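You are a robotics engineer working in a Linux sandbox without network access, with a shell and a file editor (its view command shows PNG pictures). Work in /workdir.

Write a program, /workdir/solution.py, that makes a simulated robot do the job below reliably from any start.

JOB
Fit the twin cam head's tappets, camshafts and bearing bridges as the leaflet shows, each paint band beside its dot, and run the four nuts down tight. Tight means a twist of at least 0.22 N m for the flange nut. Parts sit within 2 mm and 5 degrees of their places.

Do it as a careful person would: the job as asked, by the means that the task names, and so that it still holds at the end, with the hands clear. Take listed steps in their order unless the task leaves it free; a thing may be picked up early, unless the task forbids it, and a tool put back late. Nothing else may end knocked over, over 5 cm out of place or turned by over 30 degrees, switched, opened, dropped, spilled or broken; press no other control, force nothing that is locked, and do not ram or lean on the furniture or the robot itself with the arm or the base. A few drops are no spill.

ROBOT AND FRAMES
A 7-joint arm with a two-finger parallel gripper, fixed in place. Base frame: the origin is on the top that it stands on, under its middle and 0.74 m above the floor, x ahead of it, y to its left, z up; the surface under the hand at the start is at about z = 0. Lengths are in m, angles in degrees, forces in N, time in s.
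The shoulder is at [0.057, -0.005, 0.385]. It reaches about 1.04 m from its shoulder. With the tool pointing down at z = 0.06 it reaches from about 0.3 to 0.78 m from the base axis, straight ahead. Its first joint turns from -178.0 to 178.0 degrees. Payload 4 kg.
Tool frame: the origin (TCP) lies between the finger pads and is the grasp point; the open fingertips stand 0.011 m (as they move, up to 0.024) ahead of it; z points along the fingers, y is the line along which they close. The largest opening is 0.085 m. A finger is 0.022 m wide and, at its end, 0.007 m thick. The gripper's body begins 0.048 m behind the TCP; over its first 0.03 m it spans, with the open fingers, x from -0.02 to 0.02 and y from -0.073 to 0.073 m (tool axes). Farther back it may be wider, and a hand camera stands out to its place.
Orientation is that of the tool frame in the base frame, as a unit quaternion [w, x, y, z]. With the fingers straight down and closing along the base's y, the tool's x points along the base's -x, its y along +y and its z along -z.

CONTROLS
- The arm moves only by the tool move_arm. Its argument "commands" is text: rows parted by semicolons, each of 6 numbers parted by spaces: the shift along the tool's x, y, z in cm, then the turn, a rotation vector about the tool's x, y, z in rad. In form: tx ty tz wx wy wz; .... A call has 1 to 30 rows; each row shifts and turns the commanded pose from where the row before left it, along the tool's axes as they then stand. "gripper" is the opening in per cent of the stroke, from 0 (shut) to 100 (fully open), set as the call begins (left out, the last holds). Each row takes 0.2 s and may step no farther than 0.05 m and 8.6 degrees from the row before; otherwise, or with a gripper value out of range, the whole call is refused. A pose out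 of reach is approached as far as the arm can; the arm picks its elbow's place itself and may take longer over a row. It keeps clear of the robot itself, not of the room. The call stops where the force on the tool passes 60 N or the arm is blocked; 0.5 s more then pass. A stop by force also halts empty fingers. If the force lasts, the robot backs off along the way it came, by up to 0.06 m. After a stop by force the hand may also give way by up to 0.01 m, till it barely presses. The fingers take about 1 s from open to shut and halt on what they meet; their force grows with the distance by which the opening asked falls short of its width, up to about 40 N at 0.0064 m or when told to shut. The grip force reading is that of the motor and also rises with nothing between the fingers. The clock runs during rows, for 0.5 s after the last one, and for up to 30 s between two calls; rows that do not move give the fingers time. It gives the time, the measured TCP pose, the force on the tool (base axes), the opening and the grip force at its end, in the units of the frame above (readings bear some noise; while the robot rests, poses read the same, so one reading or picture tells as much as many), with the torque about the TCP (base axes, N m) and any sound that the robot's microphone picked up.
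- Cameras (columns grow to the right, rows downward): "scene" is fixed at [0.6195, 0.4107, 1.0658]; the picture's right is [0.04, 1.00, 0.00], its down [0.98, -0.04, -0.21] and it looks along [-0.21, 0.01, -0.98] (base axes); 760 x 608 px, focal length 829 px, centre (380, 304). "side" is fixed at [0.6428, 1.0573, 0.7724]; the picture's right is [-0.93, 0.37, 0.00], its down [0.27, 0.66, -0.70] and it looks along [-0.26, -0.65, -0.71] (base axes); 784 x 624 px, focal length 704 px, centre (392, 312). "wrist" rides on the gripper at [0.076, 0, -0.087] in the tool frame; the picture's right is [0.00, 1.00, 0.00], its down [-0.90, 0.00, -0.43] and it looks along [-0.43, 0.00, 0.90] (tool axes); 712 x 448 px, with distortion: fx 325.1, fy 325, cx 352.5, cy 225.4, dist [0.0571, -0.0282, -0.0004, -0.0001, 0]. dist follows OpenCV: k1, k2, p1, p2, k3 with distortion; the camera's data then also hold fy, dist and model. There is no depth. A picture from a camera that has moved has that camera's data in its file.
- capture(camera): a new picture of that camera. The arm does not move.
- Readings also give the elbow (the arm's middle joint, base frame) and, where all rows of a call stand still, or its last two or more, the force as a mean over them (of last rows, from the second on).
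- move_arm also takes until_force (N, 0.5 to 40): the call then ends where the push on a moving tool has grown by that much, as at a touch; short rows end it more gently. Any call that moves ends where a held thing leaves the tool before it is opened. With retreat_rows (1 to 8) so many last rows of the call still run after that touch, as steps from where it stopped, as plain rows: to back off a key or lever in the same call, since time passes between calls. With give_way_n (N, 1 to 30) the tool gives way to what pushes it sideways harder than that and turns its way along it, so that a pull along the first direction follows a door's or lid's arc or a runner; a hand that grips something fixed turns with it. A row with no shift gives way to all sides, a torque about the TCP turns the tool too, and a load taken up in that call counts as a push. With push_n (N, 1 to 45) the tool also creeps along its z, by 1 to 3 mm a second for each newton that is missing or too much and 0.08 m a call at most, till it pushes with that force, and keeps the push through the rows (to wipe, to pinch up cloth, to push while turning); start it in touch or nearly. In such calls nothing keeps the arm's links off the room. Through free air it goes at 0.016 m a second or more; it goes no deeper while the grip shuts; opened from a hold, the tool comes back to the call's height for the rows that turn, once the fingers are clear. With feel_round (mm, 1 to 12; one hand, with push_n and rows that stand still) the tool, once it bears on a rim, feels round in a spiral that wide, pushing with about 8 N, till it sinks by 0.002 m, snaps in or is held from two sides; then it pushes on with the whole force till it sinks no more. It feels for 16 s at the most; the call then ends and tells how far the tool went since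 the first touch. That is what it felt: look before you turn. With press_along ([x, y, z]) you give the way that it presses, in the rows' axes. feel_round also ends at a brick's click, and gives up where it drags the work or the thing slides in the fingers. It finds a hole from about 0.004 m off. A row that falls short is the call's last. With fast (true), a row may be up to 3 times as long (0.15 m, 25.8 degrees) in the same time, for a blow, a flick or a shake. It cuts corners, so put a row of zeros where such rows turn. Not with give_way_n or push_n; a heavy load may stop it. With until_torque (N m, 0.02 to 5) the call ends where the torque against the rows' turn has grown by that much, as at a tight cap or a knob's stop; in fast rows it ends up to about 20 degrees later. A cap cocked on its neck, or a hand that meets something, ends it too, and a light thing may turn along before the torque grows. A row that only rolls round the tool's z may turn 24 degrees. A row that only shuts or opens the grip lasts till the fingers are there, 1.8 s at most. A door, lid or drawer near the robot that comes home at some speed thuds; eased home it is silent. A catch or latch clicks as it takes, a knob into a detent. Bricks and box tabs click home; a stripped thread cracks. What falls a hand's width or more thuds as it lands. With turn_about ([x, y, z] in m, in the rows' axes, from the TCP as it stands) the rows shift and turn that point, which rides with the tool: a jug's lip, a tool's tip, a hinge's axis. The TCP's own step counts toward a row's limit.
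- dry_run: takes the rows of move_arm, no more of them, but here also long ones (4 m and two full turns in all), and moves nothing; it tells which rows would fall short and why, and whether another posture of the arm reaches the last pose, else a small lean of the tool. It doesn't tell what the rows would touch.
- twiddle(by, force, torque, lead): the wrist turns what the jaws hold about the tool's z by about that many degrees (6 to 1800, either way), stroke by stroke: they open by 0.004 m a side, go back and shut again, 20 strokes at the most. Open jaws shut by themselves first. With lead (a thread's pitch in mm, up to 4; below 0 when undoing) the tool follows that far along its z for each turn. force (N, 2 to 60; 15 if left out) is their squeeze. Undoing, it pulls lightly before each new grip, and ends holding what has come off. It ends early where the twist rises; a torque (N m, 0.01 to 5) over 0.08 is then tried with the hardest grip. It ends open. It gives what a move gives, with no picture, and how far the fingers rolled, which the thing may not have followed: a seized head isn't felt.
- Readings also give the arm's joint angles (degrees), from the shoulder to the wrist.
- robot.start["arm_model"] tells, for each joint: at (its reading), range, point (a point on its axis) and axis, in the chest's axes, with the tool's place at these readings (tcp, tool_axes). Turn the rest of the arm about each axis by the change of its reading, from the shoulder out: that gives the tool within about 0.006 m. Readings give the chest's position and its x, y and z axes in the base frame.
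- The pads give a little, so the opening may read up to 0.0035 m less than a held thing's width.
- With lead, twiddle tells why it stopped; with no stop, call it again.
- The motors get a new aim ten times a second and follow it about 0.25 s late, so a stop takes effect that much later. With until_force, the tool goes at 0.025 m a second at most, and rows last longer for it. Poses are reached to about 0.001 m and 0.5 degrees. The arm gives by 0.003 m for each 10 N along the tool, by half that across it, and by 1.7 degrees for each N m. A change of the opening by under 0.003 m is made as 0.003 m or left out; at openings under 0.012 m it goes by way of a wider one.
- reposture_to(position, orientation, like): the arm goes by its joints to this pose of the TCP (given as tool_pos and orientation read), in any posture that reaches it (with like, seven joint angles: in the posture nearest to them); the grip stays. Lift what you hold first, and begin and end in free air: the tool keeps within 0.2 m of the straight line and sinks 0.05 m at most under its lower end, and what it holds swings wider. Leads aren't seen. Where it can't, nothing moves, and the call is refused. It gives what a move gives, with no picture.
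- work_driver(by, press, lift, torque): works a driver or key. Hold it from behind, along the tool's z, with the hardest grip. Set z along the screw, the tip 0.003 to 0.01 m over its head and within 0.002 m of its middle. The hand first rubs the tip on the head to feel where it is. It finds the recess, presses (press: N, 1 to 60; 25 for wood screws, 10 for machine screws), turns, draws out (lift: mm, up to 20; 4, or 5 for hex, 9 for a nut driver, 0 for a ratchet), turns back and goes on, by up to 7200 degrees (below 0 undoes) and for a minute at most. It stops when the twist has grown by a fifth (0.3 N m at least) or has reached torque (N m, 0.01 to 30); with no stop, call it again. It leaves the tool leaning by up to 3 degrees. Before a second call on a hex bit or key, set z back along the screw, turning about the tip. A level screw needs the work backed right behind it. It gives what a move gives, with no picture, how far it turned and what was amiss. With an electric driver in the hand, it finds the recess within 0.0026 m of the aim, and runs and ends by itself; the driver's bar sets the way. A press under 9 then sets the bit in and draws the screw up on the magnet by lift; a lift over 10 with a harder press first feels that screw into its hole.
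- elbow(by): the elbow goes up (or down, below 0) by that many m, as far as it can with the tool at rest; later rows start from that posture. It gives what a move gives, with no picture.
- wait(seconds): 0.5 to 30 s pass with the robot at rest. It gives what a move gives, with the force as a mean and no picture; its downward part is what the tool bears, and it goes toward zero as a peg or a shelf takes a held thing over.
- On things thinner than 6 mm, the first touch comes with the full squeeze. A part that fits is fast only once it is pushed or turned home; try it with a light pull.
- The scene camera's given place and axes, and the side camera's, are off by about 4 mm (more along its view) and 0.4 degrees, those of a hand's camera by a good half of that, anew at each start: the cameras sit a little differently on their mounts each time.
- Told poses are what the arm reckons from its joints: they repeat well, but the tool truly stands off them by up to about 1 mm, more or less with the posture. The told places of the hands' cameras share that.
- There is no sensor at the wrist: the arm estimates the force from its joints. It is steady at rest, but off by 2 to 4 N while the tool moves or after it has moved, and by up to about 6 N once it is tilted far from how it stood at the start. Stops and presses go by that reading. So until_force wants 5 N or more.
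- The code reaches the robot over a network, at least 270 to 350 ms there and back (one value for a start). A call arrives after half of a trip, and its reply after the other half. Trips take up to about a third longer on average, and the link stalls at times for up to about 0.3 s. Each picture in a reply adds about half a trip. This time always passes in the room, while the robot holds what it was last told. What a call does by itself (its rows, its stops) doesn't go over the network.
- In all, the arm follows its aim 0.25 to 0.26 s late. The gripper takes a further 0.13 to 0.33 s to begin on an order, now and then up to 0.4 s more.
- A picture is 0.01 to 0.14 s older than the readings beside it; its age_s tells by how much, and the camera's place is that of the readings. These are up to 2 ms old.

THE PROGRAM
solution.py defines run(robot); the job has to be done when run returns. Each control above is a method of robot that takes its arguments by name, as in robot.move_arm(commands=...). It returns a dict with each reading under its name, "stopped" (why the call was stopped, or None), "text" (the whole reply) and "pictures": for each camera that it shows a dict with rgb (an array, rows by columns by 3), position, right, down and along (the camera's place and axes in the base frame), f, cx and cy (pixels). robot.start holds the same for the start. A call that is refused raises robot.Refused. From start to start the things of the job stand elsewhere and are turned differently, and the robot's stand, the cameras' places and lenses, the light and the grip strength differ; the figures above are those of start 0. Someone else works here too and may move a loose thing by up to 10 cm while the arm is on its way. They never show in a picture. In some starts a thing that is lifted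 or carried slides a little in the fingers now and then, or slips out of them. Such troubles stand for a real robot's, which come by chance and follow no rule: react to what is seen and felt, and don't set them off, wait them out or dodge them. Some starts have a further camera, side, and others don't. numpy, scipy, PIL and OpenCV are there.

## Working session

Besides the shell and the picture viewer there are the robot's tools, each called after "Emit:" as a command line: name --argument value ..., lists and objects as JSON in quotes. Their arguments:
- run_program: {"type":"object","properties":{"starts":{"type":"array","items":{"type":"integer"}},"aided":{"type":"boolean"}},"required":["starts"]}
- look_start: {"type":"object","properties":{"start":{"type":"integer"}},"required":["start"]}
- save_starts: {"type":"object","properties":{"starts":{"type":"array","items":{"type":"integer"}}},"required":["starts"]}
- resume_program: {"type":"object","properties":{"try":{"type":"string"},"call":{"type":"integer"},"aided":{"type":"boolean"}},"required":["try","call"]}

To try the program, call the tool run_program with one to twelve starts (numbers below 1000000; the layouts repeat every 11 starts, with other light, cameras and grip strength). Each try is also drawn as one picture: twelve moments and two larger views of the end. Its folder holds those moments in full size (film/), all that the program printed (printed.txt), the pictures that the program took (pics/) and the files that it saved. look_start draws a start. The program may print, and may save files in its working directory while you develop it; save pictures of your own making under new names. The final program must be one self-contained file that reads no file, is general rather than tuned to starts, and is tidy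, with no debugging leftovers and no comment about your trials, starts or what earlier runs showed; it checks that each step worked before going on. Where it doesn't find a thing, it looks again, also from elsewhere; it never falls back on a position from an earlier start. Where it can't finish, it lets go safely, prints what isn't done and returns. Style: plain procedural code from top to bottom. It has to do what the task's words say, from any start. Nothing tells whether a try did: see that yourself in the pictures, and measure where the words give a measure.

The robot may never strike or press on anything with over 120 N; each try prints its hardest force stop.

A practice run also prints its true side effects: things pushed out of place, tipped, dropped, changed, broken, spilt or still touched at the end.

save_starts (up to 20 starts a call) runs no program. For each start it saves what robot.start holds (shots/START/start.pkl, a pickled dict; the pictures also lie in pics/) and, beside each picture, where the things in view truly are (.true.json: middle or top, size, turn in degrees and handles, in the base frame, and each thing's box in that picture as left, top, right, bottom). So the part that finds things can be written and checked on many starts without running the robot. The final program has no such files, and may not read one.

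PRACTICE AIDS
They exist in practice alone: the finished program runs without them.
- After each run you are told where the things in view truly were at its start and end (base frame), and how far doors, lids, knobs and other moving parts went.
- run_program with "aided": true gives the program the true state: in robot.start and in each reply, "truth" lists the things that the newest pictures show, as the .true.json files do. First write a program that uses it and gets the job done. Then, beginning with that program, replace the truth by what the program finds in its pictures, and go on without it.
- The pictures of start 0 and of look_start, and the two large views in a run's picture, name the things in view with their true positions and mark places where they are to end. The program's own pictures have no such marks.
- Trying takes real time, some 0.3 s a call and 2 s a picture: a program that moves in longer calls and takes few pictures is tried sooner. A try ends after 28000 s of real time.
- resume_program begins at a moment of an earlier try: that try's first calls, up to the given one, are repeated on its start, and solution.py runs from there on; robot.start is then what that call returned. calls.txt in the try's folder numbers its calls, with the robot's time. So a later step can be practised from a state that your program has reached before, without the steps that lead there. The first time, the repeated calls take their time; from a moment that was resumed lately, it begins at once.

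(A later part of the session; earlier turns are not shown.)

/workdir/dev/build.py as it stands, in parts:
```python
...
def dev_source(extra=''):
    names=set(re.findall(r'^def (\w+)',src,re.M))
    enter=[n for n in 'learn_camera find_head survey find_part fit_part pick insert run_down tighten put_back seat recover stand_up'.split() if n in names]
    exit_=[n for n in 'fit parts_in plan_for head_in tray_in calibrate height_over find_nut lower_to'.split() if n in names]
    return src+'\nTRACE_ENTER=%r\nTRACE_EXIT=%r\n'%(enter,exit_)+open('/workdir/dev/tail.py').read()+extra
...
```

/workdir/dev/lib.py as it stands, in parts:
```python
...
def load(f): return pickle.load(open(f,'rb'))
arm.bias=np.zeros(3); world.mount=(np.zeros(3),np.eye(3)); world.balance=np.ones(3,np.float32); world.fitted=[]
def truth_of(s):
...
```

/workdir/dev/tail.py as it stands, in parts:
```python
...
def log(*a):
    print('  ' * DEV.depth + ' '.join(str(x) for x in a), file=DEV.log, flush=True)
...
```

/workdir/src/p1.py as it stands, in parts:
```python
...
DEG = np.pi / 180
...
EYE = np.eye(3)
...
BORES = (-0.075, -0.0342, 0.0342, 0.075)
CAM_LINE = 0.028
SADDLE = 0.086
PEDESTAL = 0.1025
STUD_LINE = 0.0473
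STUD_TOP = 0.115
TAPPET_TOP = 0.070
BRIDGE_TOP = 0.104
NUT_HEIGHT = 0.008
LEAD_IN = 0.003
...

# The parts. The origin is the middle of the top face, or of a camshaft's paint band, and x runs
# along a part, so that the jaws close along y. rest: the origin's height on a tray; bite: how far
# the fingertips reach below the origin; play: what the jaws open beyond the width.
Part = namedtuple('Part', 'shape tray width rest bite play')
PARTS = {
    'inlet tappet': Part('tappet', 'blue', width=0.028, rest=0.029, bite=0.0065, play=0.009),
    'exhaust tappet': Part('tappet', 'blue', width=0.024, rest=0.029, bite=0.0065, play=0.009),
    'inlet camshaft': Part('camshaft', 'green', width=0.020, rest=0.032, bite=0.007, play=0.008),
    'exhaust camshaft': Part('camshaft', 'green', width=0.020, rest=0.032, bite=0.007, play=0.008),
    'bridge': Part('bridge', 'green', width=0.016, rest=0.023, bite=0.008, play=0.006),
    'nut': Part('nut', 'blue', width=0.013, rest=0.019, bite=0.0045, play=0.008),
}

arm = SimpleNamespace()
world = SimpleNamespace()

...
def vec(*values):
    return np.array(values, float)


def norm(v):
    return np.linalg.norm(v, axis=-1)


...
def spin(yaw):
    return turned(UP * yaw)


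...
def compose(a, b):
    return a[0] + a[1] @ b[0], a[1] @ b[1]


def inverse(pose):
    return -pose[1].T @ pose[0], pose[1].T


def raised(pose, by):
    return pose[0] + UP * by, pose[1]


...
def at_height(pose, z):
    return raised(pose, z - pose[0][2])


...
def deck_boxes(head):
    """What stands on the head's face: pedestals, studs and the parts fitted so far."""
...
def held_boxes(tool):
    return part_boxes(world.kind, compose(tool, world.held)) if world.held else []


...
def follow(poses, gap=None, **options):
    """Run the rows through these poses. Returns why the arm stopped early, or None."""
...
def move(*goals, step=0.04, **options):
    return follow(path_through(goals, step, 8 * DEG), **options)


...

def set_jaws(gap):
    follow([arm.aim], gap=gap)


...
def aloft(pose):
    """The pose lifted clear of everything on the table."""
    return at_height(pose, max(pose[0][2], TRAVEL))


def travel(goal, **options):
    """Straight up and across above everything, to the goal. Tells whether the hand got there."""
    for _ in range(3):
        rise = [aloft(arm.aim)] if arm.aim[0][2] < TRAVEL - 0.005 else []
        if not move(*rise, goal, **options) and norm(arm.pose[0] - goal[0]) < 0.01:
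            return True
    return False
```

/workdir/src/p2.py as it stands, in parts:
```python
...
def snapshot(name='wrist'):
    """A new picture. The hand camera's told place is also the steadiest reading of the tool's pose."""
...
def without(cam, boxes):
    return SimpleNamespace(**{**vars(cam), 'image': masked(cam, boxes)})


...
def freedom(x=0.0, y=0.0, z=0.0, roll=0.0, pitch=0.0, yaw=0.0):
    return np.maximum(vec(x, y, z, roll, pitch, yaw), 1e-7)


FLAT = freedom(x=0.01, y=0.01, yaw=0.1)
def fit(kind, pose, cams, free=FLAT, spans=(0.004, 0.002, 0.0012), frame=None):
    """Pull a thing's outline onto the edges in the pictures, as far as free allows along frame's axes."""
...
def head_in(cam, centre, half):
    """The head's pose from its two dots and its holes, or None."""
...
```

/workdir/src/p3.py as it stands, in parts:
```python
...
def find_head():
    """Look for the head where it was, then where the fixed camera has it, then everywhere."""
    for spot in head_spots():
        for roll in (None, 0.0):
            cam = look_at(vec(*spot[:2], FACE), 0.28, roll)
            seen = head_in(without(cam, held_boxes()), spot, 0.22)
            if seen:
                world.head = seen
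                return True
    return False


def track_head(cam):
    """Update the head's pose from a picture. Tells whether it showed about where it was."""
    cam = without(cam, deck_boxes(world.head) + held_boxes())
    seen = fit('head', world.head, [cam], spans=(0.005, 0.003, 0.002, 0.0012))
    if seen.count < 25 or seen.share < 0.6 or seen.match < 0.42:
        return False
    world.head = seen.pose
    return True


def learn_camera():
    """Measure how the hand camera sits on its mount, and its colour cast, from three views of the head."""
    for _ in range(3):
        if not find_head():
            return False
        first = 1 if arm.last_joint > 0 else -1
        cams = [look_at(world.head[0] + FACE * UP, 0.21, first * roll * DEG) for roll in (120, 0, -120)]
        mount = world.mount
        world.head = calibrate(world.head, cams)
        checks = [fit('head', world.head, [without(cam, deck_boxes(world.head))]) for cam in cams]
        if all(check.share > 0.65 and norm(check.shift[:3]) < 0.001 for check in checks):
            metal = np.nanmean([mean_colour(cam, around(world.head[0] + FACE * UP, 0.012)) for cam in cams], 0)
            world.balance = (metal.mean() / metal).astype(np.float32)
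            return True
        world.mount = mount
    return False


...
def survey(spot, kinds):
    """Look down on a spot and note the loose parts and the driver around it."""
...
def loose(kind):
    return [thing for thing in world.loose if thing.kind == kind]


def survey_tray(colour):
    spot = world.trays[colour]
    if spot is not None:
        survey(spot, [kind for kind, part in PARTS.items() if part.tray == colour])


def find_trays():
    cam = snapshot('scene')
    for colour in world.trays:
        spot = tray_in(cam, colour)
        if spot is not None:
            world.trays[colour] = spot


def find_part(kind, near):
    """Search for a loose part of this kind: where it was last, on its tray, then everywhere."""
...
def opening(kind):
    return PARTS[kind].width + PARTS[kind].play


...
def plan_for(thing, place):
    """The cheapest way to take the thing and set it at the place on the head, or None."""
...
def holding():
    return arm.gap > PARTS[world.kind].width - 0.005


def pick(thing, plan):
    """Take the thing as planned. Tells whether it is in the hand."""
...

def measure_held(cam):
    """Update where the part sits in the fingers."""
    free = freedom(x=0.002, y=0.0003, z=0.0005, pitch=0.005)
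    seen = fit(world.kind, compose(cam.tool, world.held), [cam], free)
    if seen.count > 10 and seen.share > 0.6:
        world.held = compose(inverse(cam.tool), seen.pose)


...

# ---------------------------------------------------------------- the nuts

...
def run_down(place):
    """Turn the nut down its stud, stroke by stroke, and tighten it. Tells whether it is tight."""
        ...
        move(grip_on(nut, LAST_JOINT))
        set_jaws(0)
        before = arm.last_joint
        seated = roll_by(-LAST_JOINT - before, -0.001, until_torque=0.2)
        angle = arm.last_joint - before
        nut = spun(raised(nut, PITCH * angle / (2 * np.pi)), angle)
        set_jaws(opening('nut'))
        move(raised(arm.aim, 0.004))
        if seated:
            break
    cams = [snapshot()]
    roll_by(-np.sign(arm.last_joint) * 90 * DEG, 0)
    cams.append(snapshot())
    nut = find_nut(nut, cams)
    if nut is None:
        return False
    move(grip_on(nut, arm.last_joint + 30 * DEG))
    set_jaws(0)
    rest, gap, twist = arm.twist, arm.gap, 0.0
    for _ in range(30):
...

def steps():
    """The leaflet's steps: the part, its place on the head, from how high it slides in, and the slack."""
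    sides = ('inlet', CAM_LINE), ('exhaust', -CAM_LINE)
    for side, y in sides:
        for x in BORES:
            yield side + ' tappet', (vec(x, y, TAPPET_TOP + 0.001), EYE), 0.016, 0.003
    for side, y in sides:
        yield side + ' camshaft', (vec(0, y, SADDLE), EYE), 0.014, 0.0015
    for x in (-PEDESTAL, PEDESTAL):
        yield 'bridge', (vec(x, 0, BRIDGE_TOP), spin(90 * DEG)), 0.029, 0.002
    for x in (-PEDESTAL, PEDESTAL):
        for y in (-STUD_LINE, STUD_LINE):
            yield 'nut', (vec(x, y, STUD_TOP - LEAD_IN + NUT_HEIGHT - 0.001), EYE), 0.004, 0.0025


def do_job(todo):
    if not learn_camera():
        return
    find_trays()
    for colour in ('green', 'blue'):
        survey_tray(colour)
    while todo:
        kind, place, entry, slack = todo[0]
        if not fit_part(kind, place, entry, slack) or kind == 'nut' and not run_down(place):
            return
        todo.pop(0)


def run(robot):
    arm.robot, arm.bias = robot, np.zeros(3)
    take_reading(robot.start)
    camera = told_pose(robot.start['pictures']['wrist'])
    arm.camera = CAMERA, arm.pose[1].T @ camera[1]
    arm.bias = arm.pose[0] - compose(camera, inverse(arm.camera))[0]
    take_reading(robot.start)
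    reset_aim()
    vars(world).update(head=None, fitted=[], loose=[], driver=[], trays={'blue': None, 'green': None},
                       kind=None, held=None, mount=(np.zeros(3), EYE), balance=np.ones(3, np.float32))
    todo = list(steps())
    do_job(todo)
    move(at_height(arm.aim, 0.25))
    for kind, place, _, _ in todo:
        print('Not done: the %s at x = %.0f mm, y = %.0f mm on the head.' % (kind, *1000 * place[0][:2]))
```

```bash
cd /workdir && python3 - <<'EOF'
p=open('src/p1.py').read()
old=p[p.index("# The parts. The origin"):p.index("arm = SimpleNamespace()")]
new='''# The parts. The origin is the middle of the top face, or of a camshaft's paint band, and x runs
# along a part, so that the jaws close along y. rest: the origin's height on a tray; bite: how far
# the fingertips reach below the origin; play: what the jaws open beyond the width; entry: how far
# the part slides in to its place; slack: how far short of its place it may be let go.
Part = namedtuple('Part', 'shape tray width rest bite play entry slack')
PARTS = {
    'inlet tappet': Part('tappet', 'blue', 0.028, 0.029, 0.0065, 0.009, 0.016, 0.004),
    'exhaust tappet': Part('tappet', 'blue', 0.024, 0.029, 0.0065, 0.009, 0.016, 0.004),
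    'inlet camshaft': Part('camshaft', 'green', 0.020, 0.032, 0.007, 0.008, 0.014, 0.0015),
    'exhaust camshaft': Part('camshaft', 'green', 0.020, 0.032, 0.007, 0.008, 0.014, 0.0015),
    'bridge': Part('bridge', 'green', 0.016, 0.023, 0.008, 0.006, 0.029, 0.002),
    'nut': Part('nut', 'blue', 0.013, 0.019, 0.0045, 0.008, 0.003, 0.0015),
}

'''
p=p.replace(old,new)
p=p.replace('''def set_jaws(gap):''','''def feel_in(goal):
    """Rub what is held round on the rim that it bears on, till it sinks in. Returns the height that is left."""
    follow([arm.aim] * 2, push_n=10, feel_round=3, press_along=list(-arm.aim[1][2]))
    return arm.pose[0][2] - goal[0][2]


def set_jaws(gap):''')
open('src/p1.py','w').write(p)

p=open('src/p3.py').read()
p=p.replace("seen = head_in(without(cam, held_boxes()), spot, 0.22)","seen = head_in(cam, spot, 0.22)")
old=p[p.index("def track_head(cam):"):p.index("def learn_camera")]
new='''def track_head(cam):
    """Update the head's pose from a picture. Tells whether it showed about where it was."""
    for free, spans in ((freedom(x=0.0004, y=0.0004, yaw=0.1 * DEG), (0.002, 0.0015, 0.0012)),
                        (FLAT, (0.005, 0.003, 0.002, 0.0012))):
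        seen = fit('head', world.head, [cam], free, spans)
        if seen.count > 35 and seen.share > 0.6:
            world.head = seen.pose
            return True
    return False


'''
p=p.replace(old,new)
p=p.replace("fit('head', world.head, [without(cam, deck_boxes(world.head))]) for cam in cams]","fit('head', world.head, [cam]) for cam in cams]")
old=p[p.index("def measure_held(cam):"):p.index("# ---------------------------------------------------------------- the nuts")]
new='''def measure_held(cam, least=0.0):
    """Update where the part sits in the fingers, if that has changed by more than least."""
    free = freedom(x=0.002, y=0.0003, z=0.0005, pitch=0.005)
    seen = fit(world.kind, compose(cam.tool, world.held), [cam], free)
    if seen.count > 14 and seen.share > 0.7 and norm(seen.shift[:3]) > least:
        world.held = compose(inverse(cam.tool), seen.pose)


def tool_for(put):
    return compose(compose(world.head, put), inverse(world.held))


def insert(put):
    """Lower the held part to its place on the head. Tells whether it got there."""
    part = PARTS[world.kind]
    for _ in range(3):
        if not travel(aloft(tool_for(put))) or not holding():
            return False
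        cam = snapshot()
        measure_held(cam)
        if not track_head(cam):
            if find_head():
                continue
            return False
        move(raised(tool_for(put), part.entry + 0.012))
        cam = snapshot()
        if not holding():
            return False
        measure_held(cam, 0.0015)
        if not track_head(cam):
            continue
        goal = tool_for(put)
        move(raised(goal, part.entry + 0.005))
        if lower_to(goal, 8) < part.slack or feel_in(goal) < part.slack:
            return True
    return False


def let_go():
    set_jaws(opening(world.kind))
    world.held = None
    move(raised(arm.aim, 0.035))


def height_over(kind, place):
    """How far a part stands above its place on the head, or None if it does not show there."""
    cam = snapshot()
    world.fitted.append((kind, place))
    track_head(cam)
    world.fitted.pop()
    free = freedom(x=0.0003, y=0.0003, z=0.005, yaw=1.0 * (kind == 'nut'))
    seen = fit(kind, compose(world.head, place), [cam], free, (0.006, 0.003, 0.002, 0.0012))
    return seen.shift[2] if seen.count > 15 and seen.share > 0.55 else None


def fit_part(kind, place):
    """Fetch a loose part of this kind and set it at its place on the head."""
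    near = None
    for _ in range(3):
        if not loose(kind) and not find_part(kind, near):
            return False
        if abs(arm.gap - opening(kind)) > 0.002:
            set_jaws(opening(kind))
        thing = min(loose(kind), key=lambda thing: norm(thing.pose[0] - world.head[0]))
        near, plan = thing.pose[0], plan_for(thing, place)
        world.loose = [other for other in world.loose if other is not thing]
        if plan and pick(thing, plan):
            inserted = insert(plan.put)
            if inserted:
                let_go()
                height_over(kind, plan.put)
                world.fitted.append((kind, plan.put))
                return True
            elif holding():
                tool = compose(plan.take, inverse(world.held))
                travel(aloft(tool))
                move(raised(tool, 0.036))
                lower_to(tool)
                let_go()
            world.held = None
        survey(near, PARTS)
    return False


'''
p=p.replace(old,new)
old=p[p.index("def steps():"):p.index("def run(robot):")]
new='''def steps():
    """The leaflet's steps: each part and its place on the head."""
    sides = ('inlet', CAM_LINE), ('exhaust', -CAM_LINE)
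    for side, y in sides:
        for x in BORES:
            yield side + ' tappet', (vec(x, y, TAPPET_TOP), EYE)
    for side, y in sides:
        yield side + ' camshaft', (vec(0, y, SADDLE), EYE)
    for x in (-PEDESTAL, PEDESTAL):
        yield 'bridge', (vec(x, 0, BRIDGE_TOP), spin(90 * DEG))
    for x in (-PEDESTAL, PEDESTAL):
        for y in (-STUD_LINE, STUD_LINE):
            yield 'nut', (vec(x, y, STUD_TOP - LEAD_IN + NUT_HEIGHT), EYE)


def do_job(todo):
    if not learn_camera():
        return
    find_trays()
    for colour in ('green', 'blue'):
        survey_tray(colour)
    while todo:
        kind, place = todo[0]
        if not fit_part(kind, place) or kind == 'nut' and not run_down(place):
            return
        todo.pop(0)


'''
p=p.replace(old,new)
p=p.replace("for kind, place, _, _ in todo:","for kind, place in todo:")
p=p.replace("""        if seated:
            break
""","""        if seated:
            break
    world.fitted[-1] = 'nut', at_height(place, BRIDGE_TOP + NUT_HEIGHT)
""")
open('src/p3.py','w').write(p)
EOF
cat > dev/x_offset.py <<'EOF'
_lower_to=lower_to
def lower_to(goal, force=7):
    k=len(world.fitted)
    if world.held and k in (1,6,11,13) and k not in OFF:
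        OFF.add(k); a=k*1.3
        goal=(goal[0]+0.0016*vec(np.cos(a),np.sin(a),0),goal[1]); log('OFFSET',a/DEG)
        move(at_height(goal,arm.aim[0][2]))
    return _lower_to(goal,force)
OFF=set()
EOF
sed -i "s/find_nut lower_to/find_nut lower_to feel_in/" dev/build.py
sed -i 's/world.fitted=\[\]$/world.fitted=[]; world.held=None/' dev/lib.py
python3 dev/smoke.py 0 && tail -3 w/smoke/log.txt | cut -c1-200; python3 dev/build.py dev/x_offset.py
```

```text
robot time 1127, calls 607, pics 160, real 4
< run_down  True
#607 t1126.7 4r <[501.6 434.  250. ] y-33.1 l[0. 0.]> e[-0. -0. -0.] F[0. 0. 0.] T0.48 g21.0/0 j7 -8  
END mount [0. 0. 0.] [0. 0. 0.] balance [100. 100. 100.]
1281 lines
```

Emit:
run_program --starts '[0,2,7,9]'

```text
start 0: the program ran to its end; ended at 779 s after 451 calls; force stops 0; side effects: none; picture: runs/015_start0/film.png
truly, at the start (base frame, m): twin cam head middle [0.41, 0.368, 0.058], turned 11.0 degrees; inlet tappet middle [0.333, 0.043, 0.017], turned 96.0 degrees; inlet tappet middle [0.327, 0.092, 0.017], turned 96.0 degrees; inlet tappet middle [0.322, 0.142, 0.017], turned 96.0 degrees; inlet tappet middle [0.316, 0.192, 0.017], turned 96.0 degrees; inlet camshaft middle [0.302, 0.682, 0.032], turned 89.0 degrees; exhaust tappet middle [0.387, 0.049, 0.017], turned 96.0 degrees; exhaust tappet middle [0.382, 0.098, 0.017], turned 96.0 degrees; exhaust tappet middle [0.376, 0.148, 0.017], turned 96.0 degrees; exhaust tappet middle [0.371, 0.198, 0.017], turned 96.0 degrees; exhaust camshaft middle [0.358, 0.681, 0.032], turned 89.0 degrees; bearing bridge middle [0.397, 0.635, 0.014], turned -1.0 degrees; bearing bridge middle [0.431, 0.634, 0.014], turned -1.0 degrees; flange nut middle [0.442,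 0.055, 0.015], turned 96.0 degrees; flange nut middle [0.437, 0.104, 0.015], turned 96.0 degrees; flange nut middle [0.431, 0.154, 0.015], turned 96.0 degrees
truly, at the end (base frame, m): twin cam head middle [0.409, 0.362, 0.058], turned 10.0 degrees; inlet tappet middle [0.478, 0.403, 0.058], turned -73.0 degrees; inlet tappet middle [0.438, 0.395, 0.058], turned 122.0 degrees; inlet tappet middle [0.37, 0.383, 0.058], turned 122.0 degrees; inlet tappet middle [0.33, 0.376, 0.058], turned 151.0 degrees; inlet camshaft middle [0.412, 0.391, 0.086], turned 10.0 degrees; exhaust tappet middle [0.488, 0.348, 0.058], turned -89.0 degrees; exhaust tappet middle [0.448, 0.34, 0.058], turned 154.0 degrees; exhaust tappet middle [0.38, 0.328, 0.058], turned 122.0 degrees; exhaust tappet middle [0.34, 0.321, 0.058], turned 106.0 degrees; exhaust camshaft middle [0.422, 0.336, 0.086], turned 10.0 degrees; bearing bridge middle [0.308, 0.344, 0.095], turned 10.0 degrees; bearing bridge middle [0.51, 0.38, 0.095], turned -170.0 degrees; flange nut middle [0.442, 0.054, 0.015], turned 96.0 degrees; flange nut middle [0.436, 0.104, 0.015], turned 96.0 degrees; flange nut middle [0.299, 0.39, 0.111], turned 155.0 degrees
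Not done: the nut at x = -102 mm, y = 47 mm on the head.
Not done: the nut at x = 102 mm, y = -47 mm on the head.
Not done: the nut at x = 102 mm, y = 47 mm on the head.
robot time 779, calls 451, pics 114, real 1025

start 2: the program ran to its end; ended at 358 s after 262 calls; force stops 0; side effects: none; picture: runs/015_start2/film.png
truly, at the start (base frame, m): twin cam head middle [0.343, 0.312, 0.058], turned 169.0 degrees; inlet tappet middle [0.736, 0.28, 0.017], turned -167.0 degrees; inlet tappet middle [0.688, 0.269, 0.017], turned -167.0 degrees; inlet tappet middle [0.639, 0.258, 0.017], turned -167.0 degrees; inlet tappet middle [0.59, 0.246, 0.017], turned -167.0 degrees; inlet camshaft middle [0.036, 0.265, 0.032], turned 172.0 degrees; exhaust tappet middle [0.724, 0.334, 0.017], turned -167.0 degrees; exhaust tappet middle [0.675, 0.323, 0.017], turned -167.0 degrees; exhaust tappet middle [0.627, 0.311, 0.017], turned -167.0 degrees; exhaust tappet middle [0.578, 0.3, 0.017], turned -167.0 degrees; exhaust camshaft middle [0.043, 0.32, 0.032], turned 172.0 degrees; bearing bridge middle [0.094, 0.353, 0.014], turned 82.0 degrees; bearing bridge middle [0.099, 0.387, 0.014], turned 82.0 degrees; flange nut middle [0.711, 0.388, 0.015], turned -167.0 degrees; flange nut middle [0.663, 0.376, 0.015], turned -167.0 degrees; flange nut middle [0.614, 0.365, 0.015], turned -167.0 degrees
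truly, at the end (base frame, m): twin cam head middle [0.343, 0.312, 0.058], turned 169.0 degrees; inlet tappet middle [0.263, 0.3, 0.058], turned -73.0 degrees; inlet tappet middle [0.303, 0.292, 0.058], turned -148.0 degrees; inlet tappet middle [0.371, 0.278, 0.058], turned -148.0 degrees; inlet tappet middle [0.411, 0.27, 0.058], turned 2.0 degrees; inlet camshaft middle [0.33, 0.286, 0.086], turned 169.0 degrees; exhaust tappet middle [0.274, 0.355, 0.058], turned -58.0 degrees; exhaust tappet middle [0.314, 0.347, 0.058], turned -148.0 degrees; exhaust tappet middle [0.382, 0.333, 0.058], turned -148.0 degrees; exhaust tappet middle [0.422, 0.325, 0.058], turned 2.0 degrees; exhaust camshaft middle [0.341, 0.341, 0.086], turned 169.0 degrees; bearing bridge middle [0.443, 0.292, 0.095], turned -11.0 degrees; bearing bridge middle [0.099, 0.387, 0.014], turned 82.0 degrees; flange nut middle [0.711, 0.387, 0.015], turned -167.0 degrees; flange nut middle [0.662, 0.376, 0.015], turned -167.0 degrees; flange nut middle [0.613, 0.364, 0.015], turned -167.0 degrees
Not done: the bridge at x = 102 mm, y = 0 mm on the head.
Not done: the nut at x = -102 mm, y = -47 mm on the head.
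Not done: the nut at x = -102 mm, y = 47 mm on the head.
Not done: the nut at x = 102 mm, y = -47 mm on the head.
Not done: the nut at x = 102 mm, y = 47 mm on the head.
robot time 358, calls 262, pics 66, real 437

start 7: the program ran to its end; ended at 562 s after 349 calls; force stops 0; side effects: none; picture: runs/015_start7/film.png
truly, at the start (base frame, m): twin cam head middle [0.259, 0.321, 0.058], turned -107.0 degrees; inlet tappet middle [0.674, 0.251, 0.017], turned 170.0 degrees; inlet tappet middle [0.625, 0.26, 0.017], turned 170.0 degrees; inlet tappet middle [0.575, 0.268, 0.017], turned 170.0 degrees; inlet tappet middle [0.526, 0.277, 0.017], turned 170.0 degrees; inlet camshaft middle [-0.023, 0.271, 0.032], turned -177.0 degrees; exhaust tappet middle [0.683, 0.305, 0.017], turned 170.0 degrees; exhaust tappet middle [0.634, 0.314, 0.017], turned 170.0 degrees; exhaust tappet middle [0.585, 0.322, 0.017], turned 170.0 degrees; exhaust tappet middle [0.536, 0.331, 0.017], turned 170.0 degrees; exhaust camshaft middle [-0.026, 0.327, 0.032], turned -177.0 degrees; bearing bridge middle [0.017, 0.37, 0.014], turned 93.0 degrees; bearing bridge middle [0.015, 0.404, 0.014], turned 93.0 degrees; flange nut middle [0.693, 0.359, 0.015], turned 170.0 degrees; flange nut middle [0.643, 0.368, 0.015], turned 170.0 degrees; flange nut middle [0.594, 0.377, 0.015], turned 170.0 degrees
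truly, at the end (base frame, m): twin cam head middle [0.258, 0.322, 0.058], turned -107.0 degrees; inlet tappet middle [0.262, 0.242, 0.058], turned -132.0 degrees; inlet tappet middle [0.274, 0.281, 0.058], turned -162.0 degrees; inlet tappet middle [0.295, 0.347, 0.058], turned -102.0 degrees; inlet tappet middle [0.307, 0.386, 0.058], turned -117.0 degrees; inlet camshaft middle [0.283, 0.307, 0.086], turned -107.0 degrees; exhaust tappet middle [0.209, 0.258, 0.058], turned -117.0 degrees; exhaust tappet middle [0.221, 0.297, 0.058], turned -162.0 degrees; exhaust tappet middle [0.241, 0.363, 0.058], turned -162.0 degrees; exhaust tappet middle [0.254, 0.402, 0.058], turned -147.0 degrees; exhaust camshaft middle [0.229, 0.324, 0.086], turned -107.0 degrees; bearing bridge middle [0.289, 0.421, 0.095], turned 73.0 degrees; bearing bridge middle [0.227, 0.224, 0.095], turned -107.0 degrees; flange nut middle [0.693, 0.359, 0.015], turned 170.0 degrees; flange nut middle [0.643, 0.368, 0.015], turned 170.0 degrees; flange nut middle [0.594, 0.377, 0.015], turned 170.0 degrees
Not done: the nut at x = -102 mm, y = -47 mm on the head.
Not done: the nut at x = -102 mm, y = 47 mm on the head.
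Not done: the nut at x = 102 mm, y = -47 mm on the head.
Not done: the nut at x = 102 mm, y = 47 mm on the head.
robot time 562, calls 349, pics 89, real 757

start 9: the program ran to its end; ended at 442 s after 302 calls; force stops 0; side effects: none; picture: runs/015_start9/film.png
truly, at the start (base frame, m): twin cam head middle [0.476, 0.002, 0.058], turned 5.0 degrees; inlet tappet middle [0.707, -0.306, 0.017], turned 144.0 degrees; inlet tappet middle [0.666, -0.277, 0.017], turned 144.0 degrees; inlet tappet middle [0.626, -0.248, 0.017], turned 144.0 degrees; inlet tappet middle [0.585, -0.218, 0.017], turned 144.0 degrees; inlet camshaft middle [0.196, 0.183, 0.032], turned 139.0 degrees; exhaust tappet middle [0.739, -0.262, 0.017], turned 144.0 degrees; exhaust tappet middle [0.699, -0.233, 0.017], turned 144.0 degrees; exhaust tappet middle [0.658, -0.203, 0.017], turned 144.0 degrees; exhaust tappet middle [0.618, -0.174, 0.017], turned 144.0 degrees; exhaust camshaft middle [0.233, 0.225, 0.032], turned 139.0 degrees; bearing bridge middle [0.293, 0.225, 0.014], turned 49.0 degrees; bearing bridge middle [0.316, 0.25, 0.014], turned 49.0 degrees; flange nut middle [0.771, -0.218, 0.015], turned 144.0 degrees; flange nut middle [0.731, -0.188, 0.015], turned 144.0 degrees; flange nut middle [0.69, -0.159, 0.015], turned 144.0 degrees
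truly, at the end (base frame, m): twin cam head middle [0.476, 0.001, 0.058], turned 5.0 degrees; inlet tappet middle [0.549, 0.035, 0.058], turned -166.0 degrees; inlet tappet middle [0.508, 0.031, 0.058], turned 164.0 degrees; inlet tappet middle [0.439, 0.026, 0.058], turned 179.0 degrees; inlet tappet middle [0.398, 0.022, 0.058], turned -121.0 degrees; inlet camshaft middle [0.481, 0.029, 0.086], turned 5.0 degrees; exhaust tappet middle [0.554, -0.021, 0.058], turned 150.0 degrees; exhaust tappet middle [0.513, -0.024, 0.058], turned 179.0 degrees; exhaust tappet middle [0.444, -0.03, 0.058], turned 164.0 degrees; exhaust tappet middle [0.403, -0.034, 0.058], turned 164.0 degrees; exhaust camshaft middle [0.486, -0.026, 0.086], turned 5.0 degrees; bearing bridge middle [0.373, -0.008, 0.095], turned 5.0 degrees; bearing bridge middle [0.578, 0.009, 0.095], turned 5.0 degrees; flange nut middle [0.77, -0.217, 0.015], turned 144.0 degrees; flange nut middle [0.73, -0.188, 0.015], turned 144.0 degrees; flange nut middle [0.689, -0.158, 0.015], turned 144.0 degrees
Not done: the nut at x = -102 mm, y = -47 mm on the head.
Not done: the nut at x = -102 mm, y = 47 mm on the head.
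Not done: the nut at x = 102 mm, y = -47 mm on the head.
Not done: the nut at x = 102 mm, y = 47 mm on the head.
robot time 442, calls 302, pics 83, real 627
```

```bash
cd /workdir && for s in 0 2 7 9; do echo == $s; grep -n "OFFSET" -A7 runs/015_start$s/log.txt | grep -v "^--" | grep -E "feel|lower_to|OFFSET" | cut -c1-330; done
```

```text
== 0
94:    OFFSET 74.48451336700703
97-    < lower_to  0.0141
98-    #48 t82.7 2r <[371.6 385.4  87.4] y11.7 l[0.3 1.4]> e[ -1.   -4.4 -13.9] F[ 0.9 -0.9  0.3] T0.04 g27.9/39 j7 -43 push_n=10 feel_round=3 press_along=[0.0028 -0.0025 1.0000] the tool went since the first touch: [-0.0008, -0.0038, 0.0] ; stopped in row 2: it sank and bears again, or is held from two sides; the commanded pose
99-    < feel_in  0.0002
264:    OFFSET 446.90708020204215
267-    < lower_to  0.0147
268-    #136 t221.2 2r <[448.1 339.   88.7] y56.7 l[1.5 0.2]> e[ -1.1  -6.3 -13.7] F[ 0.8  0.1 -0.6] T0.07 g23.7/40 j7 -1 push_n=10 feel_round=3 press_along=[0.0017 -0.0040 1.0000] the tool went since the first touch: [-0.0015, -0.0055, 0.0001] ; stopped in row 2: it sank and bears again, or is held from two sides; the commanded
269-    < feel_in  0.0010
438:    OFFSET 819.3296470370773
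441-    < lower_to  0.0006
638:    OFFSET 968.2986737710913
641-    < lower_to  0.0003
== 2
94:    OFFSET 74.48451336700703
97-    < lower_to  0.0163
98-    #48 t81.3 2r <[371.1 279.1  87.5] y138.9 l[-0.2  0.3]> e[ -1.1  -1.1 -15.5] F[ 2.1 -1.6  1.6] T-0.03 g27.7/38 j7 64 push_n=10 feel_round=3 press_along=[-0.0048 0.0020 1.0000] the tool went since the first touch: [-0.0008, -0.0005, -0.0146] ; stopped in row 2: it sank and bears again, or is held from two sides; the command
99-    < feel_in  0.0008
264:    OFFSET 446.90708020204215
267-    < lower_to  0.0002
== 7
94:    OFFSET 74.48451336700703
97-    < lower_to  0.0011
262:    OFFSET 446.90708020204215
265-    < lower_to  0.0161
266-    #135 t211.8 2r <[221.8 297.2  86.9] y-1.9 l[-0.   0.1]> e[  0.6  -1.5 -15.7] F[-2.  -1.6  3.3] T0.14 g24.1/33 j7 -74 push_n=10 feel_round=3 press_along=[0.0018 0.0014 1.0000] the tool went since the first touch: [-0.0001, -0.0001, -0.0139] ; stopped in row 2: it sank and bears again, or is held from two sides; the comman
267-    < feel_in  0.0004
438:    OFFSET 819.3296470370773
441-    < lower_to  0.0015
== 9
92:    OFFSET 74.48451336700703
95-    < lower_to  0.0009
260:    OFFSET 446.90708020204215
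263-    < lower_to  0.0006
466:    OFFSET 819.3296470370773
469-    < lower_to  0.0012
```

```bash
cd /workdir && grep -n "fit_part nut" -A200 runs/015_start0/log.txt | cut -c1-215 | head -125
```

```text
450:> fit_part nut <[-102.5  -47.3  120. ] y0.0>
451-  < plan_for  {grip=<[ 0.   0.  19.5] y0.0 l[0. 0.]> take=<[426.3 202.9  19. ] y-54.8> put=<[-102.5  -47.3  120. ] y-45.0>}
452-  > pick {nut <[426.3 202.9  19. ] y5.2> n54 s1.00 m0.73 d[-0.4  0.2  0. ] [ 0.  -0.  -0.8]} {grip=<[ 0.   0.  19.5] y0.0 l[0. 0.]> take=<[426.3 202.9  19. ] y-54.8> put=<[-102.5  -47.3  120. ] y-45.0>}
453-    #231 t365.8 9r <[426.4 202.9 168.9] y-54.6 l[-0.2  0.2]> e[ 0.   0.  -1.1] F[ 0.5  0.3 -1.8] T0.01 g22.0/0 j7 -83  
454-    #232 pic wrist settle[-0.1 -0.1  0.5] e[-0.1 -0.1 -0.4]
455-    < fit pick {nut <[425.6 203.2  19. ] y-54.6> n54 s1.00 m0.76 d[-0.7 -0.4  0. ] [-0.   0.   0.2]}
456-    #233 t368.0 4r <[426.  203.7  73.9] y-54.7 l[-0.2  0. ]> e[ 0.4  0.5 -0.6] F[ 0.7  1.5 -0.8] T-0.01 g22.0/0 j7 -82  
457-    #234 pic wrist settle[-0.  -0.4  0.1] e[ 0.3  0.1 -0.4]
458-    < fit pick {nut <[425.7 203.2  19.3] y-54.3> n105 s0.97 m0.78 d[0.  0.1 0.3] [-0.   0.   0.3]}
459-    #235 t371.2 9r <[426.  204.   37.8] y-54.7 l[-0.1 -0.1]> e[ 0.3  0.8 -1. ] F[ 0.   0.2 -1.2] T0.09 g22.0/0 j7 -82 until_force=7 
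460-    < lower_to  -0.0010
461-    #236 t372.9 1r <[425.7 203.8  37.5] y-54.3 l[-0.1 -0.1]> e[ 0.   0.6 -1.3] F[ 0.5  0.8 -0.6] T0.10 g12.7/40 j7 -82 gap=0 
462-  < pick  True
463-  > insert <[-102.5  -47.3  120. ] y-45.0>
464-    #237 t375.8 10r <[317.3 297.7 169.8] y-34.7 l[-0.3 -0.1]> e[ 0.3  0.1 -0.2] F[2.1 1.7 0.4] T0.06 g12.7/40 j7 -87  
465-    #238 pic wrist settle[-0.3  0.3  0.1] e[-0.   0.3 -0.2]
466-    < fit measure_held {nut <[317.1 297.9 151.8] y-34.8> n26 s1.00 m0.73 d[-0.4  0.3  0.1] [0. 0. 0.]}
467-    < fit track_head {head <[409.6 361.8   0. ] y10.1> n88 s0.91 m0.60 d[-0.2  0.3  0. ] [-0.  -0.   0.1]}
468-    #239 t377.6 2r <[317.3 298.3 152.4] y-34.7 l[0.1 0. ]> e[ 0.3  0.9 -0.7] F[0.9 1.  0.9] T0.08 g12.7/39 j7 -88  
469-    #240 pic wrist settle[ 0.  -0.2  0.3] e[ 0.3  0.6 -0.3]
470-    < fit measure_held {nut <[317.6 298.  134.7] y-34.9> n24 s1.00 m0.79 d[0.1 0.1 0.1] [0. 0. 0.]}
471-    < fit track_head {head <[409.5 362.1   0. ] y10.2> n73 s0.89 m0.60 d[-0.   0.3  0. ] [-0. -0.  0.]}
472-    #241 t379.3 1r <[316.3 297.4 145.3] y-34.8 l[0.1 0. ]> e[-0.6 -0.1 -0.7] F[1.4 1.7 0.2] T0.02 g12.7/40 j7 -88  
473-    #242 t380.8 3r <[316.1 297.2 138. ] y-34.8 l[ 0.1 -0.2]> e[-0.8 -0.3 -0. ] F[-1.1 -1.2 -0.7] T0.04 g12.7/39 j7 -88 until_force=8 
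474-    < lower_to  -0.0000
475-  < insert  True
476-  #243 t382.2 1r <[316.8 298.  136.8] y-34.8 l[ 0.1 -0.2]> e[-0.1  0.5 -1.2] F[ 0.6 -1.1 -0.7] T0.08 g21.2/0 j7 -88 gap=0.0210 
477-  #244 t383.5 2r <[316.7 297.7 172.7] y-34.8 l[ 0.  -0.1]> e[-0.2  0.2 -0.3] F[ 1.   0.5 -0.8] T-0.03 g21.2/0 j7 -88  
478-  #245 pic wrist settle[-0.  -0.2 -0.2] e[-0.2 -0.1 -0.5]
479-  < fit track_head {head <[409.6 361.8   0. ] y10.2> n75 s0.93 m0.62 d[-0.  -0.3 -0. ] [ 0.  -0.   0.1]}
480-  < fit height_over {nut <[316.8 296.5 121.1] y-34.2> n49 s0.91 m0.72 d[ 0.  -0.7  1.1] [-0.   0.   0.5]}
481-  < height_over  0.0011
482-< fit_part  True
483-> run_down <[-102.5  -47.3  120. ] y0.0>
484-  #246 t385.6 3r <[317.4 297.2 143.1] y-49.9 l[-0.1 -0.3]> e[ 0.3  0.1 -0.9] F[0.6 2.2 0. ] T0.13 g21.2/0 j7 -99  
485-  #247 pic wrist settle[-0.2  0.1  0.1] e[ 0.   0.2 -0.7]
486-  #248 t390.6 17r <[317.3 297.2 143.2] y-172.3 l[ 0.1 -0.2]> e[ 0.1  0.1 -0.7] F[ 0.8  2.1 -1.7] T0.07 g21.2/0 j7 77  
487-  #249 pic wrist settle[-0.1  0.5  0.2] e[ 0.1  0.5 -0.4]
488-  < fit find_nut {nut <[316.3 296.7 120.5] y25.2> n98 s0.93 m0.67 d[-0.9 -0.   0.5] [ 0. -0.  3.]}
489-  < find_nut  <[316.3 296.7 120.5] y25.2>
490-  #251 t400.2 36r <[316.6 297.5 139.8] y-94.9 l[-0.3 -0. ]> e[ 0.3  0.8 -0.7] F[ 0.4  1.5 -3. ] T-0.10 g21.2/0 j7 -146  
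491-  #252 t401.9 1r <[316.6 297.7 139.8] y-94.8 l[-0.2 -0.2]> e[ 0.3  1.  -0.7] F[-1.2  2.1 -2.2] T-0.10 g12.7/39 j7 -146 gap=0 
492-  #253 t403.3 3r <[317.1 297.5 139.7] y-117.6 l[-0.2 -0.1]> e[0.8 0.8 0.2] F[-0.2  0.1  0.9] T0.00 g12.7/40 j7 -157 until_torque=0.2000 
493-  #254 t404.8 1r <[317.4 297.6 138.5] y-117.1 l[-0.1 -0.1]> e[ 1.1  0.9 -1. ] F[ 0.2  1.2 -1. ] T0.08 g21.2/0 j7 -157 gap=0.0210 
494-  #255 t405.9 1r <[317.3 297.4 143.2] y-117.1 l[-0.2 -0. ]> e[ 1.   0.7 -0.3] F[-0.3  0.8 -0.8] T0.00 g21.2/0 j7 -157  
495-  #256 pic wrist settle[-0.2  0.2 -0. ] e[ 0.7  0.8 -0.3]
496-  #257 t411.7 21r <[318.  296.7 143.2] y177.9 l[ 0.1 -0.2]> e[ 1.7 -0.1 -0.2] F[ 0.9  0.2 -3.3] T0.02 g21.2/0 j7 66  
497-  #258 pic wrist settle[-1.   1.1 -0.3] e[ 0.6  0.9 -0.5]
498-  < fit find_nut {nut <[316.9 296.8 120.6] y59.5> n84 s0.79 m0.54 d[ 0.3 -0.5  0.1] [-0.  -0.  -7.9]}
499-  < find_nut  <[316.9 296.8 120.6] y59.5>
500-  #260 t421.6 38r <[317.  297.9 138.9] y-120.5 l[-0.1 -0.1]> e[ 0.1  1.1 -1.7] F[ 0.8 -0.3 -1.4] T-0.03 g21.2/0 j7 -164  
501-  #261 t423.4 1r <[317.3 297.9 138.8] y-120.4 l[-0.1 -0.1]> e[ 0.4  1.1 -1.8] F[ 1.2 -0.8 -1.2] T-0.07 g12.7/40 j7 -164 gap=0 
502-  #262 t424.7 2r <[317.4 297.8 138.8] y-124.6 l[-0.1 -0.1]> e[ 0.5  1.  -0.8] F[-0.8  0.   0.7] T0.03 g12.7/40 j7 -161 until_torque=0.2000 
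503-  #263 t426.2 1r <[317.1 297.6 137.4] y-124.7 l[-0.1 -0.1]> e[ 0.2  0.8 -2.2] F[-0.5  1.6 -1.1] T0.02 g21.2/0 j7 -162 gap=0.0210 
504-  #264 t427.2 1r <[317.1 297.7 142.5] y-124.7 l[-0.2 -0.1]> e[ 0.2  0.9 -1.1] F[ 0.8  0.9 -1.2] T0.05 g21.2/0 j7 -160  
505-  #265 pic wrist settle[-0.2 -0.3 -0.3] e[ 0.   0.5 -1.2]
506-  #266 t433.0 21r <[317.3 297.4 141.7] y173.3 l[ 0.2 -0.2]> e[ 0.4  0.5 -1.7] F[-0.2  0.8 -1.8] T-0.02 g21.2/0 j7 62  
507-  #267 pic wrist settle[0.2 0.2 0.3] e[ 0.6  0.7 -1.2]
508-  < fit find_nut {nut <[316.6 296.6 120.6] y113.5> n99 s0.96 m0.68 d[-0.2  0.3 -0. ] [-0.  -0.  -2.3]}
509-  < find_nut  <[316.6 296.6 120.6] y113.5>
510-  #268 t436.0 8r <[316.6 296.6 139.7] y-126.4 l[ 0.2 -0.2]> e[-0.   0.  -0.9] F[ 1.5 -0.1 -2.3] T-0.01 g21.2/0 j7 119  
511-  #269 t437.7 1r <[316.4 297.4 139.8] y-126.0 l[ 0.1 -0.3]> e[-0.2  0.8 -0.8] F[-0.6  3.3 -1.3] T0.01 g12.7/40 j7 119 gap=0 
512-  #270 t442.8 21r <[316.1 297.2 138.3] y-53.6 l[-0.1 -0.1]> e[-0.5  0.6 -1.3] F[-0.2  0.1 -1.3] T-0.04 g12.7/40 j7 -82 until_torque=0.2000 
513-  #271 t444.2 1r <[316.6 297.4 138.4] y-53.4 l[-0.1 -0.1]> e[-0.   0.8 -1.2] F[ 0.7  0.9 -1.3] T-0.05 g21.2/0 j7 -82 gap=0.0210 
514-  #272 t445.3 1r <[316.2 296.5 142.4] y-53.4 l[-0.1 -0.1]> e[-0.4 -0.1 -1.2] F[ 0.8 -0.3 -0.7] T-0.07 g21.2/0 j7 -82  
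515-  #273 pic wrist settle[0.6 0.1 0.5] e[ 0.1  0.  -0.6]
516-  #274 t449.9 16r <[316.6 297.  142.6] y166.8 l[-0.1 -0.2]> e[-0.1  0.4 -0.9] F[ 0.6  0.2 -0.1] T0.02 g21.2/0 j7 75  
517-  #275 pic wrist settle[0.2 0.4 0.2] e[ 0.1  0.7 -0.7]
518-  < fit find_nut {nut <[316.6 296.6 119.5] y-53.3> n104 s0.97 m0.76 d[-0.  -0.  -0.4] [ 0.  -0.   4.1]}
519-  < find_nut  <[316.6 296.6 119.5] y-53.3>
520-  #277 t459.2 35r <[316.8 297.4 139.6] y-113.2 l[-0.1  0.1]> e[0.2 0.9 0.1] F[-0.2  1.3 -1.1] T0.01 g21.2/0 j7 -125  
521-  #278 t460.9 1r <[317.  297.1 139.5] y-113.0 l[-0.2  0.1]> e[0.4 0.6 0. ] F[ 1.1  0.4 -1.3] T0.02 g12.7/39 j7 -125 gap=0 
522-  #279 t462.6 4r <[317.5 296.6 139.2] y-156.2 l[-0.1 -0.1]> e[0.9 0.1 0.7] F[ 3.1 -1.8  2.2] T-0.02 g12.7/40 j7 -157 until_torque=0.2000 
523-  #280 t464.5 1r <[317.4 296.7 139.2] y-156.3 l[-0.1 -0.1]> e[0.8 0.2 0.7] F[ 1.6  1.3 -1.5] T-0.01 g21.2/0 j7 -157 gap=0.0210 
524-  #281 t465.5 1r <[316.4 297.3 142.6] y-155.8 l[-0.1 -0.1]> e[-0.2  0.8  0.1] F[ 0.8 -0.1 -1.3] T-0.07 g21.2/0 j7 -157  
525-  #282 pic wrist settle[-0.1  0.1 -0.1] e[-0.2  0.8 -0. ]
526-  #283 t471.1 21r <[316.7 297.5 142.3] y139.3 l[-0.   0.1]> e[ 0.1  0.8 -0.2] F[ 1.   0.4 -1.8] T-0.11 g21.2/0 j7 56  
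527-  #284 pic wrist settle[0.2 0.  0.1] e[ 0.3  0.8 -0.1]
528-  < fit find_nut {nut <[316.8 296.4 119.5] y-36.8> n101 s0.98 m0.80 d[0.3 0.  0.1] [-0.  -0.   0.1]}
529-  < find_nut  <[316.8 296.4 119.5] y-36.8>
530-  #285 t474.4 9r <[316.7 297.8 139.2] y-156.3 l[0. 0.]> e[-0.1  1.4 -0.3] F[ 0.8  1.1 -0.7] T0.04 g21.2/0 j7 106  
531-  #286 t476.0 1r <[316.6 297.3 139.3] y-156.5 l[0.  0.1]> e[-0.2  0.9 -0.2] F[ 1.5  0.3 -1.2] T0.07 g12.7/40 j7 106 gap=0 
532-  #287 t480.9 20r <[316.6 297.4 138.5] y-70.2 l[-0.2  0. ]> e[-0.2  1.   0. ] F[ 0.5  0.1 -1.2] T-0.01 g12.7/39 j7 -89 until_torque=0.2000 
533-  #288 t482.4 1r <[316.6 297.4 138.5] y-70.0 l[-0.2  0. ]> e[-0.2  1.   0. ] F[ 1.2  0.7 -1.4] T-0.02 g21.2/0 j7 -89 gap=0.0210 
534-  #289 t483.5 1r <[316.3 297.2 142.8] y-70.0 l[-0.2  0. ]> e[-0.5  0.8  0.3] F[ 0.8  0.  -1.3] T-0.02 g21.2/0 j7 -89  
535-  #290 pic wrist settle[ 0.3 -0.3 -0.1] e[-0.2  0.4  0.2]
536-  #291 t488.3 17r <[317.  297.5 142.8] y157.4 l[ 0.  -0.1]> e[0.2 1.1 0.3] F[ 1.9  1.2 -0.8] T-0.06 g21.2/0 j7 72  
537-  #292 pic wrist settle[ 0.   0.1 -0.2] e[0.2 1.1 0.1]
538-  < fit find_nut {nut <[316.7 296.5 118.4] y169.8> n104 s0.97 m0.81 d[ 0.1 -0.1 -0.4] [-0.   0.  -0.7]}
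539-  < find_nut  <[316.7 296.5 118.4] y169.8>
540-  #293 t491.7 10r <[316.9 297.4 137.9] y-130.1 l[-0.  -0.1]> e[ 0.1  0.9 -0.4] F[-0.3  0.3 -1.1] T0.05 g21.2/0 j7 129  
541-  #294 t493.4 1r <[316.9 297.4 137.9] y-130.1 l[-0.  -0.1]> e[ 0.1  0.9 -0.4] F[-0.9  0.4 -1.2] T0.05 g12.7/40 j7 129 gap=0 
542-  #295 t498.6 21r <[316.5 297.4 136.8] y-67.3 l[-0.2 -0.1]> e[-0.3  0.9 -0.5] F[ 1.2  0.3 -2.1] T0.06 g12.7/39 j7 -77 until_torque=0.2000 
543-  #296 t500.1 1r <[316.7 297.3 137.9] y-67.4 l[-0.2 -0.1]> e[-0.1  0.8  0.6] F[ 2.   1.4 -1.6] T0.03 g21.2/0 j7 -77 gap=0.0210 
544-  #297 t501.1 1r <[316.5 296.8 141. ] y-67.4 l[-0.2 -0.1]> e[-0.3  0.3 -0.3] F[ 0.8  1.9 -2.4] T-0.06 g21.2/0 j7 -77  
545-  #298 pic wrist settle[-0.1 -0.3  0.5] e[-0.3 -0.1  0.2]
546-  #299 t505.7 16r <[317.  297.2 141.4] y148.0 l[0.2 0.1]> e[0.3 0.6 0. ] F[ 0.8  1.3 -1.1] T-0.06 g21.2/0 j7 75  
547-  #300 pic wrist settle[0.  0.1 0.1] e[0.3 0.6 0.1]
548-  < fit find_nut {nut <[316.7 296.5 117.5] y-6.6> n106 s0.98 m0.84 d[ 0.  -0.1 -0.2] [ 0.  -0.  -0.2]}
549-  < find_nut  <[316.7 296.5 117.5] y-6.6>
550-  #301 t509.4 11r <[316.2 297.4 136.8] y-126.3 l[ 0.1 -0.1]> e[-0.6  0.9 -0.6] F[ 1.   1.6 -1.2] T0.01 g21.2/0 j7 139  
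551-  #302 t511.0 1r <[316.4 297.3 136.9] y-126.5 l[ 0.1 -0.1]> e[-0.4  0.8 -0.5] F[ 1.7  1.2 -1. ] T0.01 g12.7/40 j7 139 gap=0 
552-  #303 t517.5 22r <[316.7 296.9 135.8] y-73.2 l[0.  0.2]> e[-0.1  0.4 -0.6] F[ 0.8 -4.  -2.5] T0.11 g12.7/40 j7 -80 until_torque=0.2000 
553-  #304 t519.5 1r <[316.8 297.4 136. ] y-72.8 l[-0.1  0.1]> e[ 0.   0.9 -0.4] F[ 2.1  0.5 -2.3] T0.07 g21.2/0 j7 -80 gap=0.0210 
554-  #305 t520.5 1r <[317.1 297.2 139.9] y-72.8 l[-0.1  0.1]> e[ 0.3  0.7 -0.5] F[ 0.3 -0.2 -2.6] T0.02 g21.2/0 j7 -80  
555-  #306 pic wrist settle[-0.1 -0.3 -0.3] e[ 0.2  0.4 -0.8]
556-  #307 t525.2 16r <[316.8 296.9 140. ] y145.6 l[0. 0.]> e[ 0.1  0.4 -0.4] F[ 1.   0.6 -0.6] T0.02 g21.2/0 j7 76  
557-  #308 pic wrist settle[0.1 0.2 0.2] e[ 0.2  0.6 -0.2]
558-  < fit find_nut {nut <[316.7 296.3 116.2] y166.7> n108 s1.00 m0.83 d[-0.   0.2 -0.5] [-0.   0.   2.1]}
559-  < find_nut  <[316.7 296.3 116.2] y166.7>
560-  #309 t528.8 11r <[317.1 297.2 135.2] y-133.1 l[-0.2 -0.2]> e[ 0.4  0.9 -1. ] F[ 1.1  2.  -2.4] T0.06 g21.2/0 j7 134  
561-  #310 t530.5 1r <[316.8 297.2 135.7] y-133.2 l[-0.2 -0.1]> e[ 0.1  0.9 -0.5] F[ 1.1  2.  -1.6] T0.05 g12.7/40 j7 134 gap=0 
562-  #311 t535.7 22r <[316.4 297.1 134.5] y-75.2 l[-0.1 -0.1]> e[-0.3  0.8 -0.7] F[ 0.9  0.8 -0.7] T0.02 g12.7/40 j7 -81 until_torque=0.2000 
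563-  #312 t537.2 1r <[316.4 297.1 134.5] y-75.0 l[-0.1 -0.1]> e[-0.3  0.8 -0.7] F[ 1.2  1.7 -1.1] T0.03 g21.2/0 j7 -81 gap=0.0210 
564-  #313 t538.2 1r <[316.3 296.8 139. ] y-75.0 l[-0.1 -0.1]> e[-0.4  0.5 -0.2] F[ 1.3  1.7 -2.1] T0.02 g21.2/0 j7 -81  
565-  #314 pic wrist settle[ 0.3 -0.3 -0.3] e[-0.   0.2 -0.5]
566-  #315 t542.9 16r <[316.6 297.1 138.5] y144.4 l[-0.2 -0.1]> e[-0.1  0.8 -0.7] F[ 1.2  0.2 -1.8] T0.00 g21.2/0 j7 74  
567-  #316 pic wrist settle[-0.   0.4  0.2] e[-0.1  1.1 -0.4]
568-  < fit find_nut {nut <[316.8 296.4 115.3] y-14.7> n108 s1.00 m0.83 d[ 0.1  0.2 -0.2] [-0.  -0.  -2.7]}
569-  < find_nut  <[316.8 296.4 115.3] y-14.7>
570-  #317 t546.5 11r <[316.3 297.4 135.1] y-134.7 l[-0.  -0.1]> e[-0.5  0.9 -0.1] F[ 0.5  0.3 -2.4] T-0.05 g21.2/0 j7 134  
571-  #318 t548.2 1r <[316.6 297.2 135. ] y-134.6 l[-0.  -0.1]> e[-0.2  0.7 -0.2] F[ 2.1 -0.1 -1.6] T-0.04 g12.7/40 j7 134 gap=0 
572-  #319 t557.1 22r <[316.7 297.1 134. ] y-75.9 l[-0.3  0. ]> e[-0.1  0.6 -0.2] F[ 0.4  0.9 -1.4] T-0.01 g12.7/40 j7 -81 until_torque=0.2000 
573-  #320 t558.5 1r <[316.7 297.1 133.9] y-76.4 l[-0.3  0. ]> e[-0.1  0.6 -0.3] F[ 1.   0.8 -1.7] T-0.03 g21.2/0 j7 -82 gap=0.0210 
574-  #321 t559.6 1r <[316.5 297.3 138.3] y-76.4 l[-0.3  0. ]> e[-0.3  0.8  0.1] F[ 0.8 -0.7 -2.2] T-0.03 g21.2/0 j7 -82  
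```

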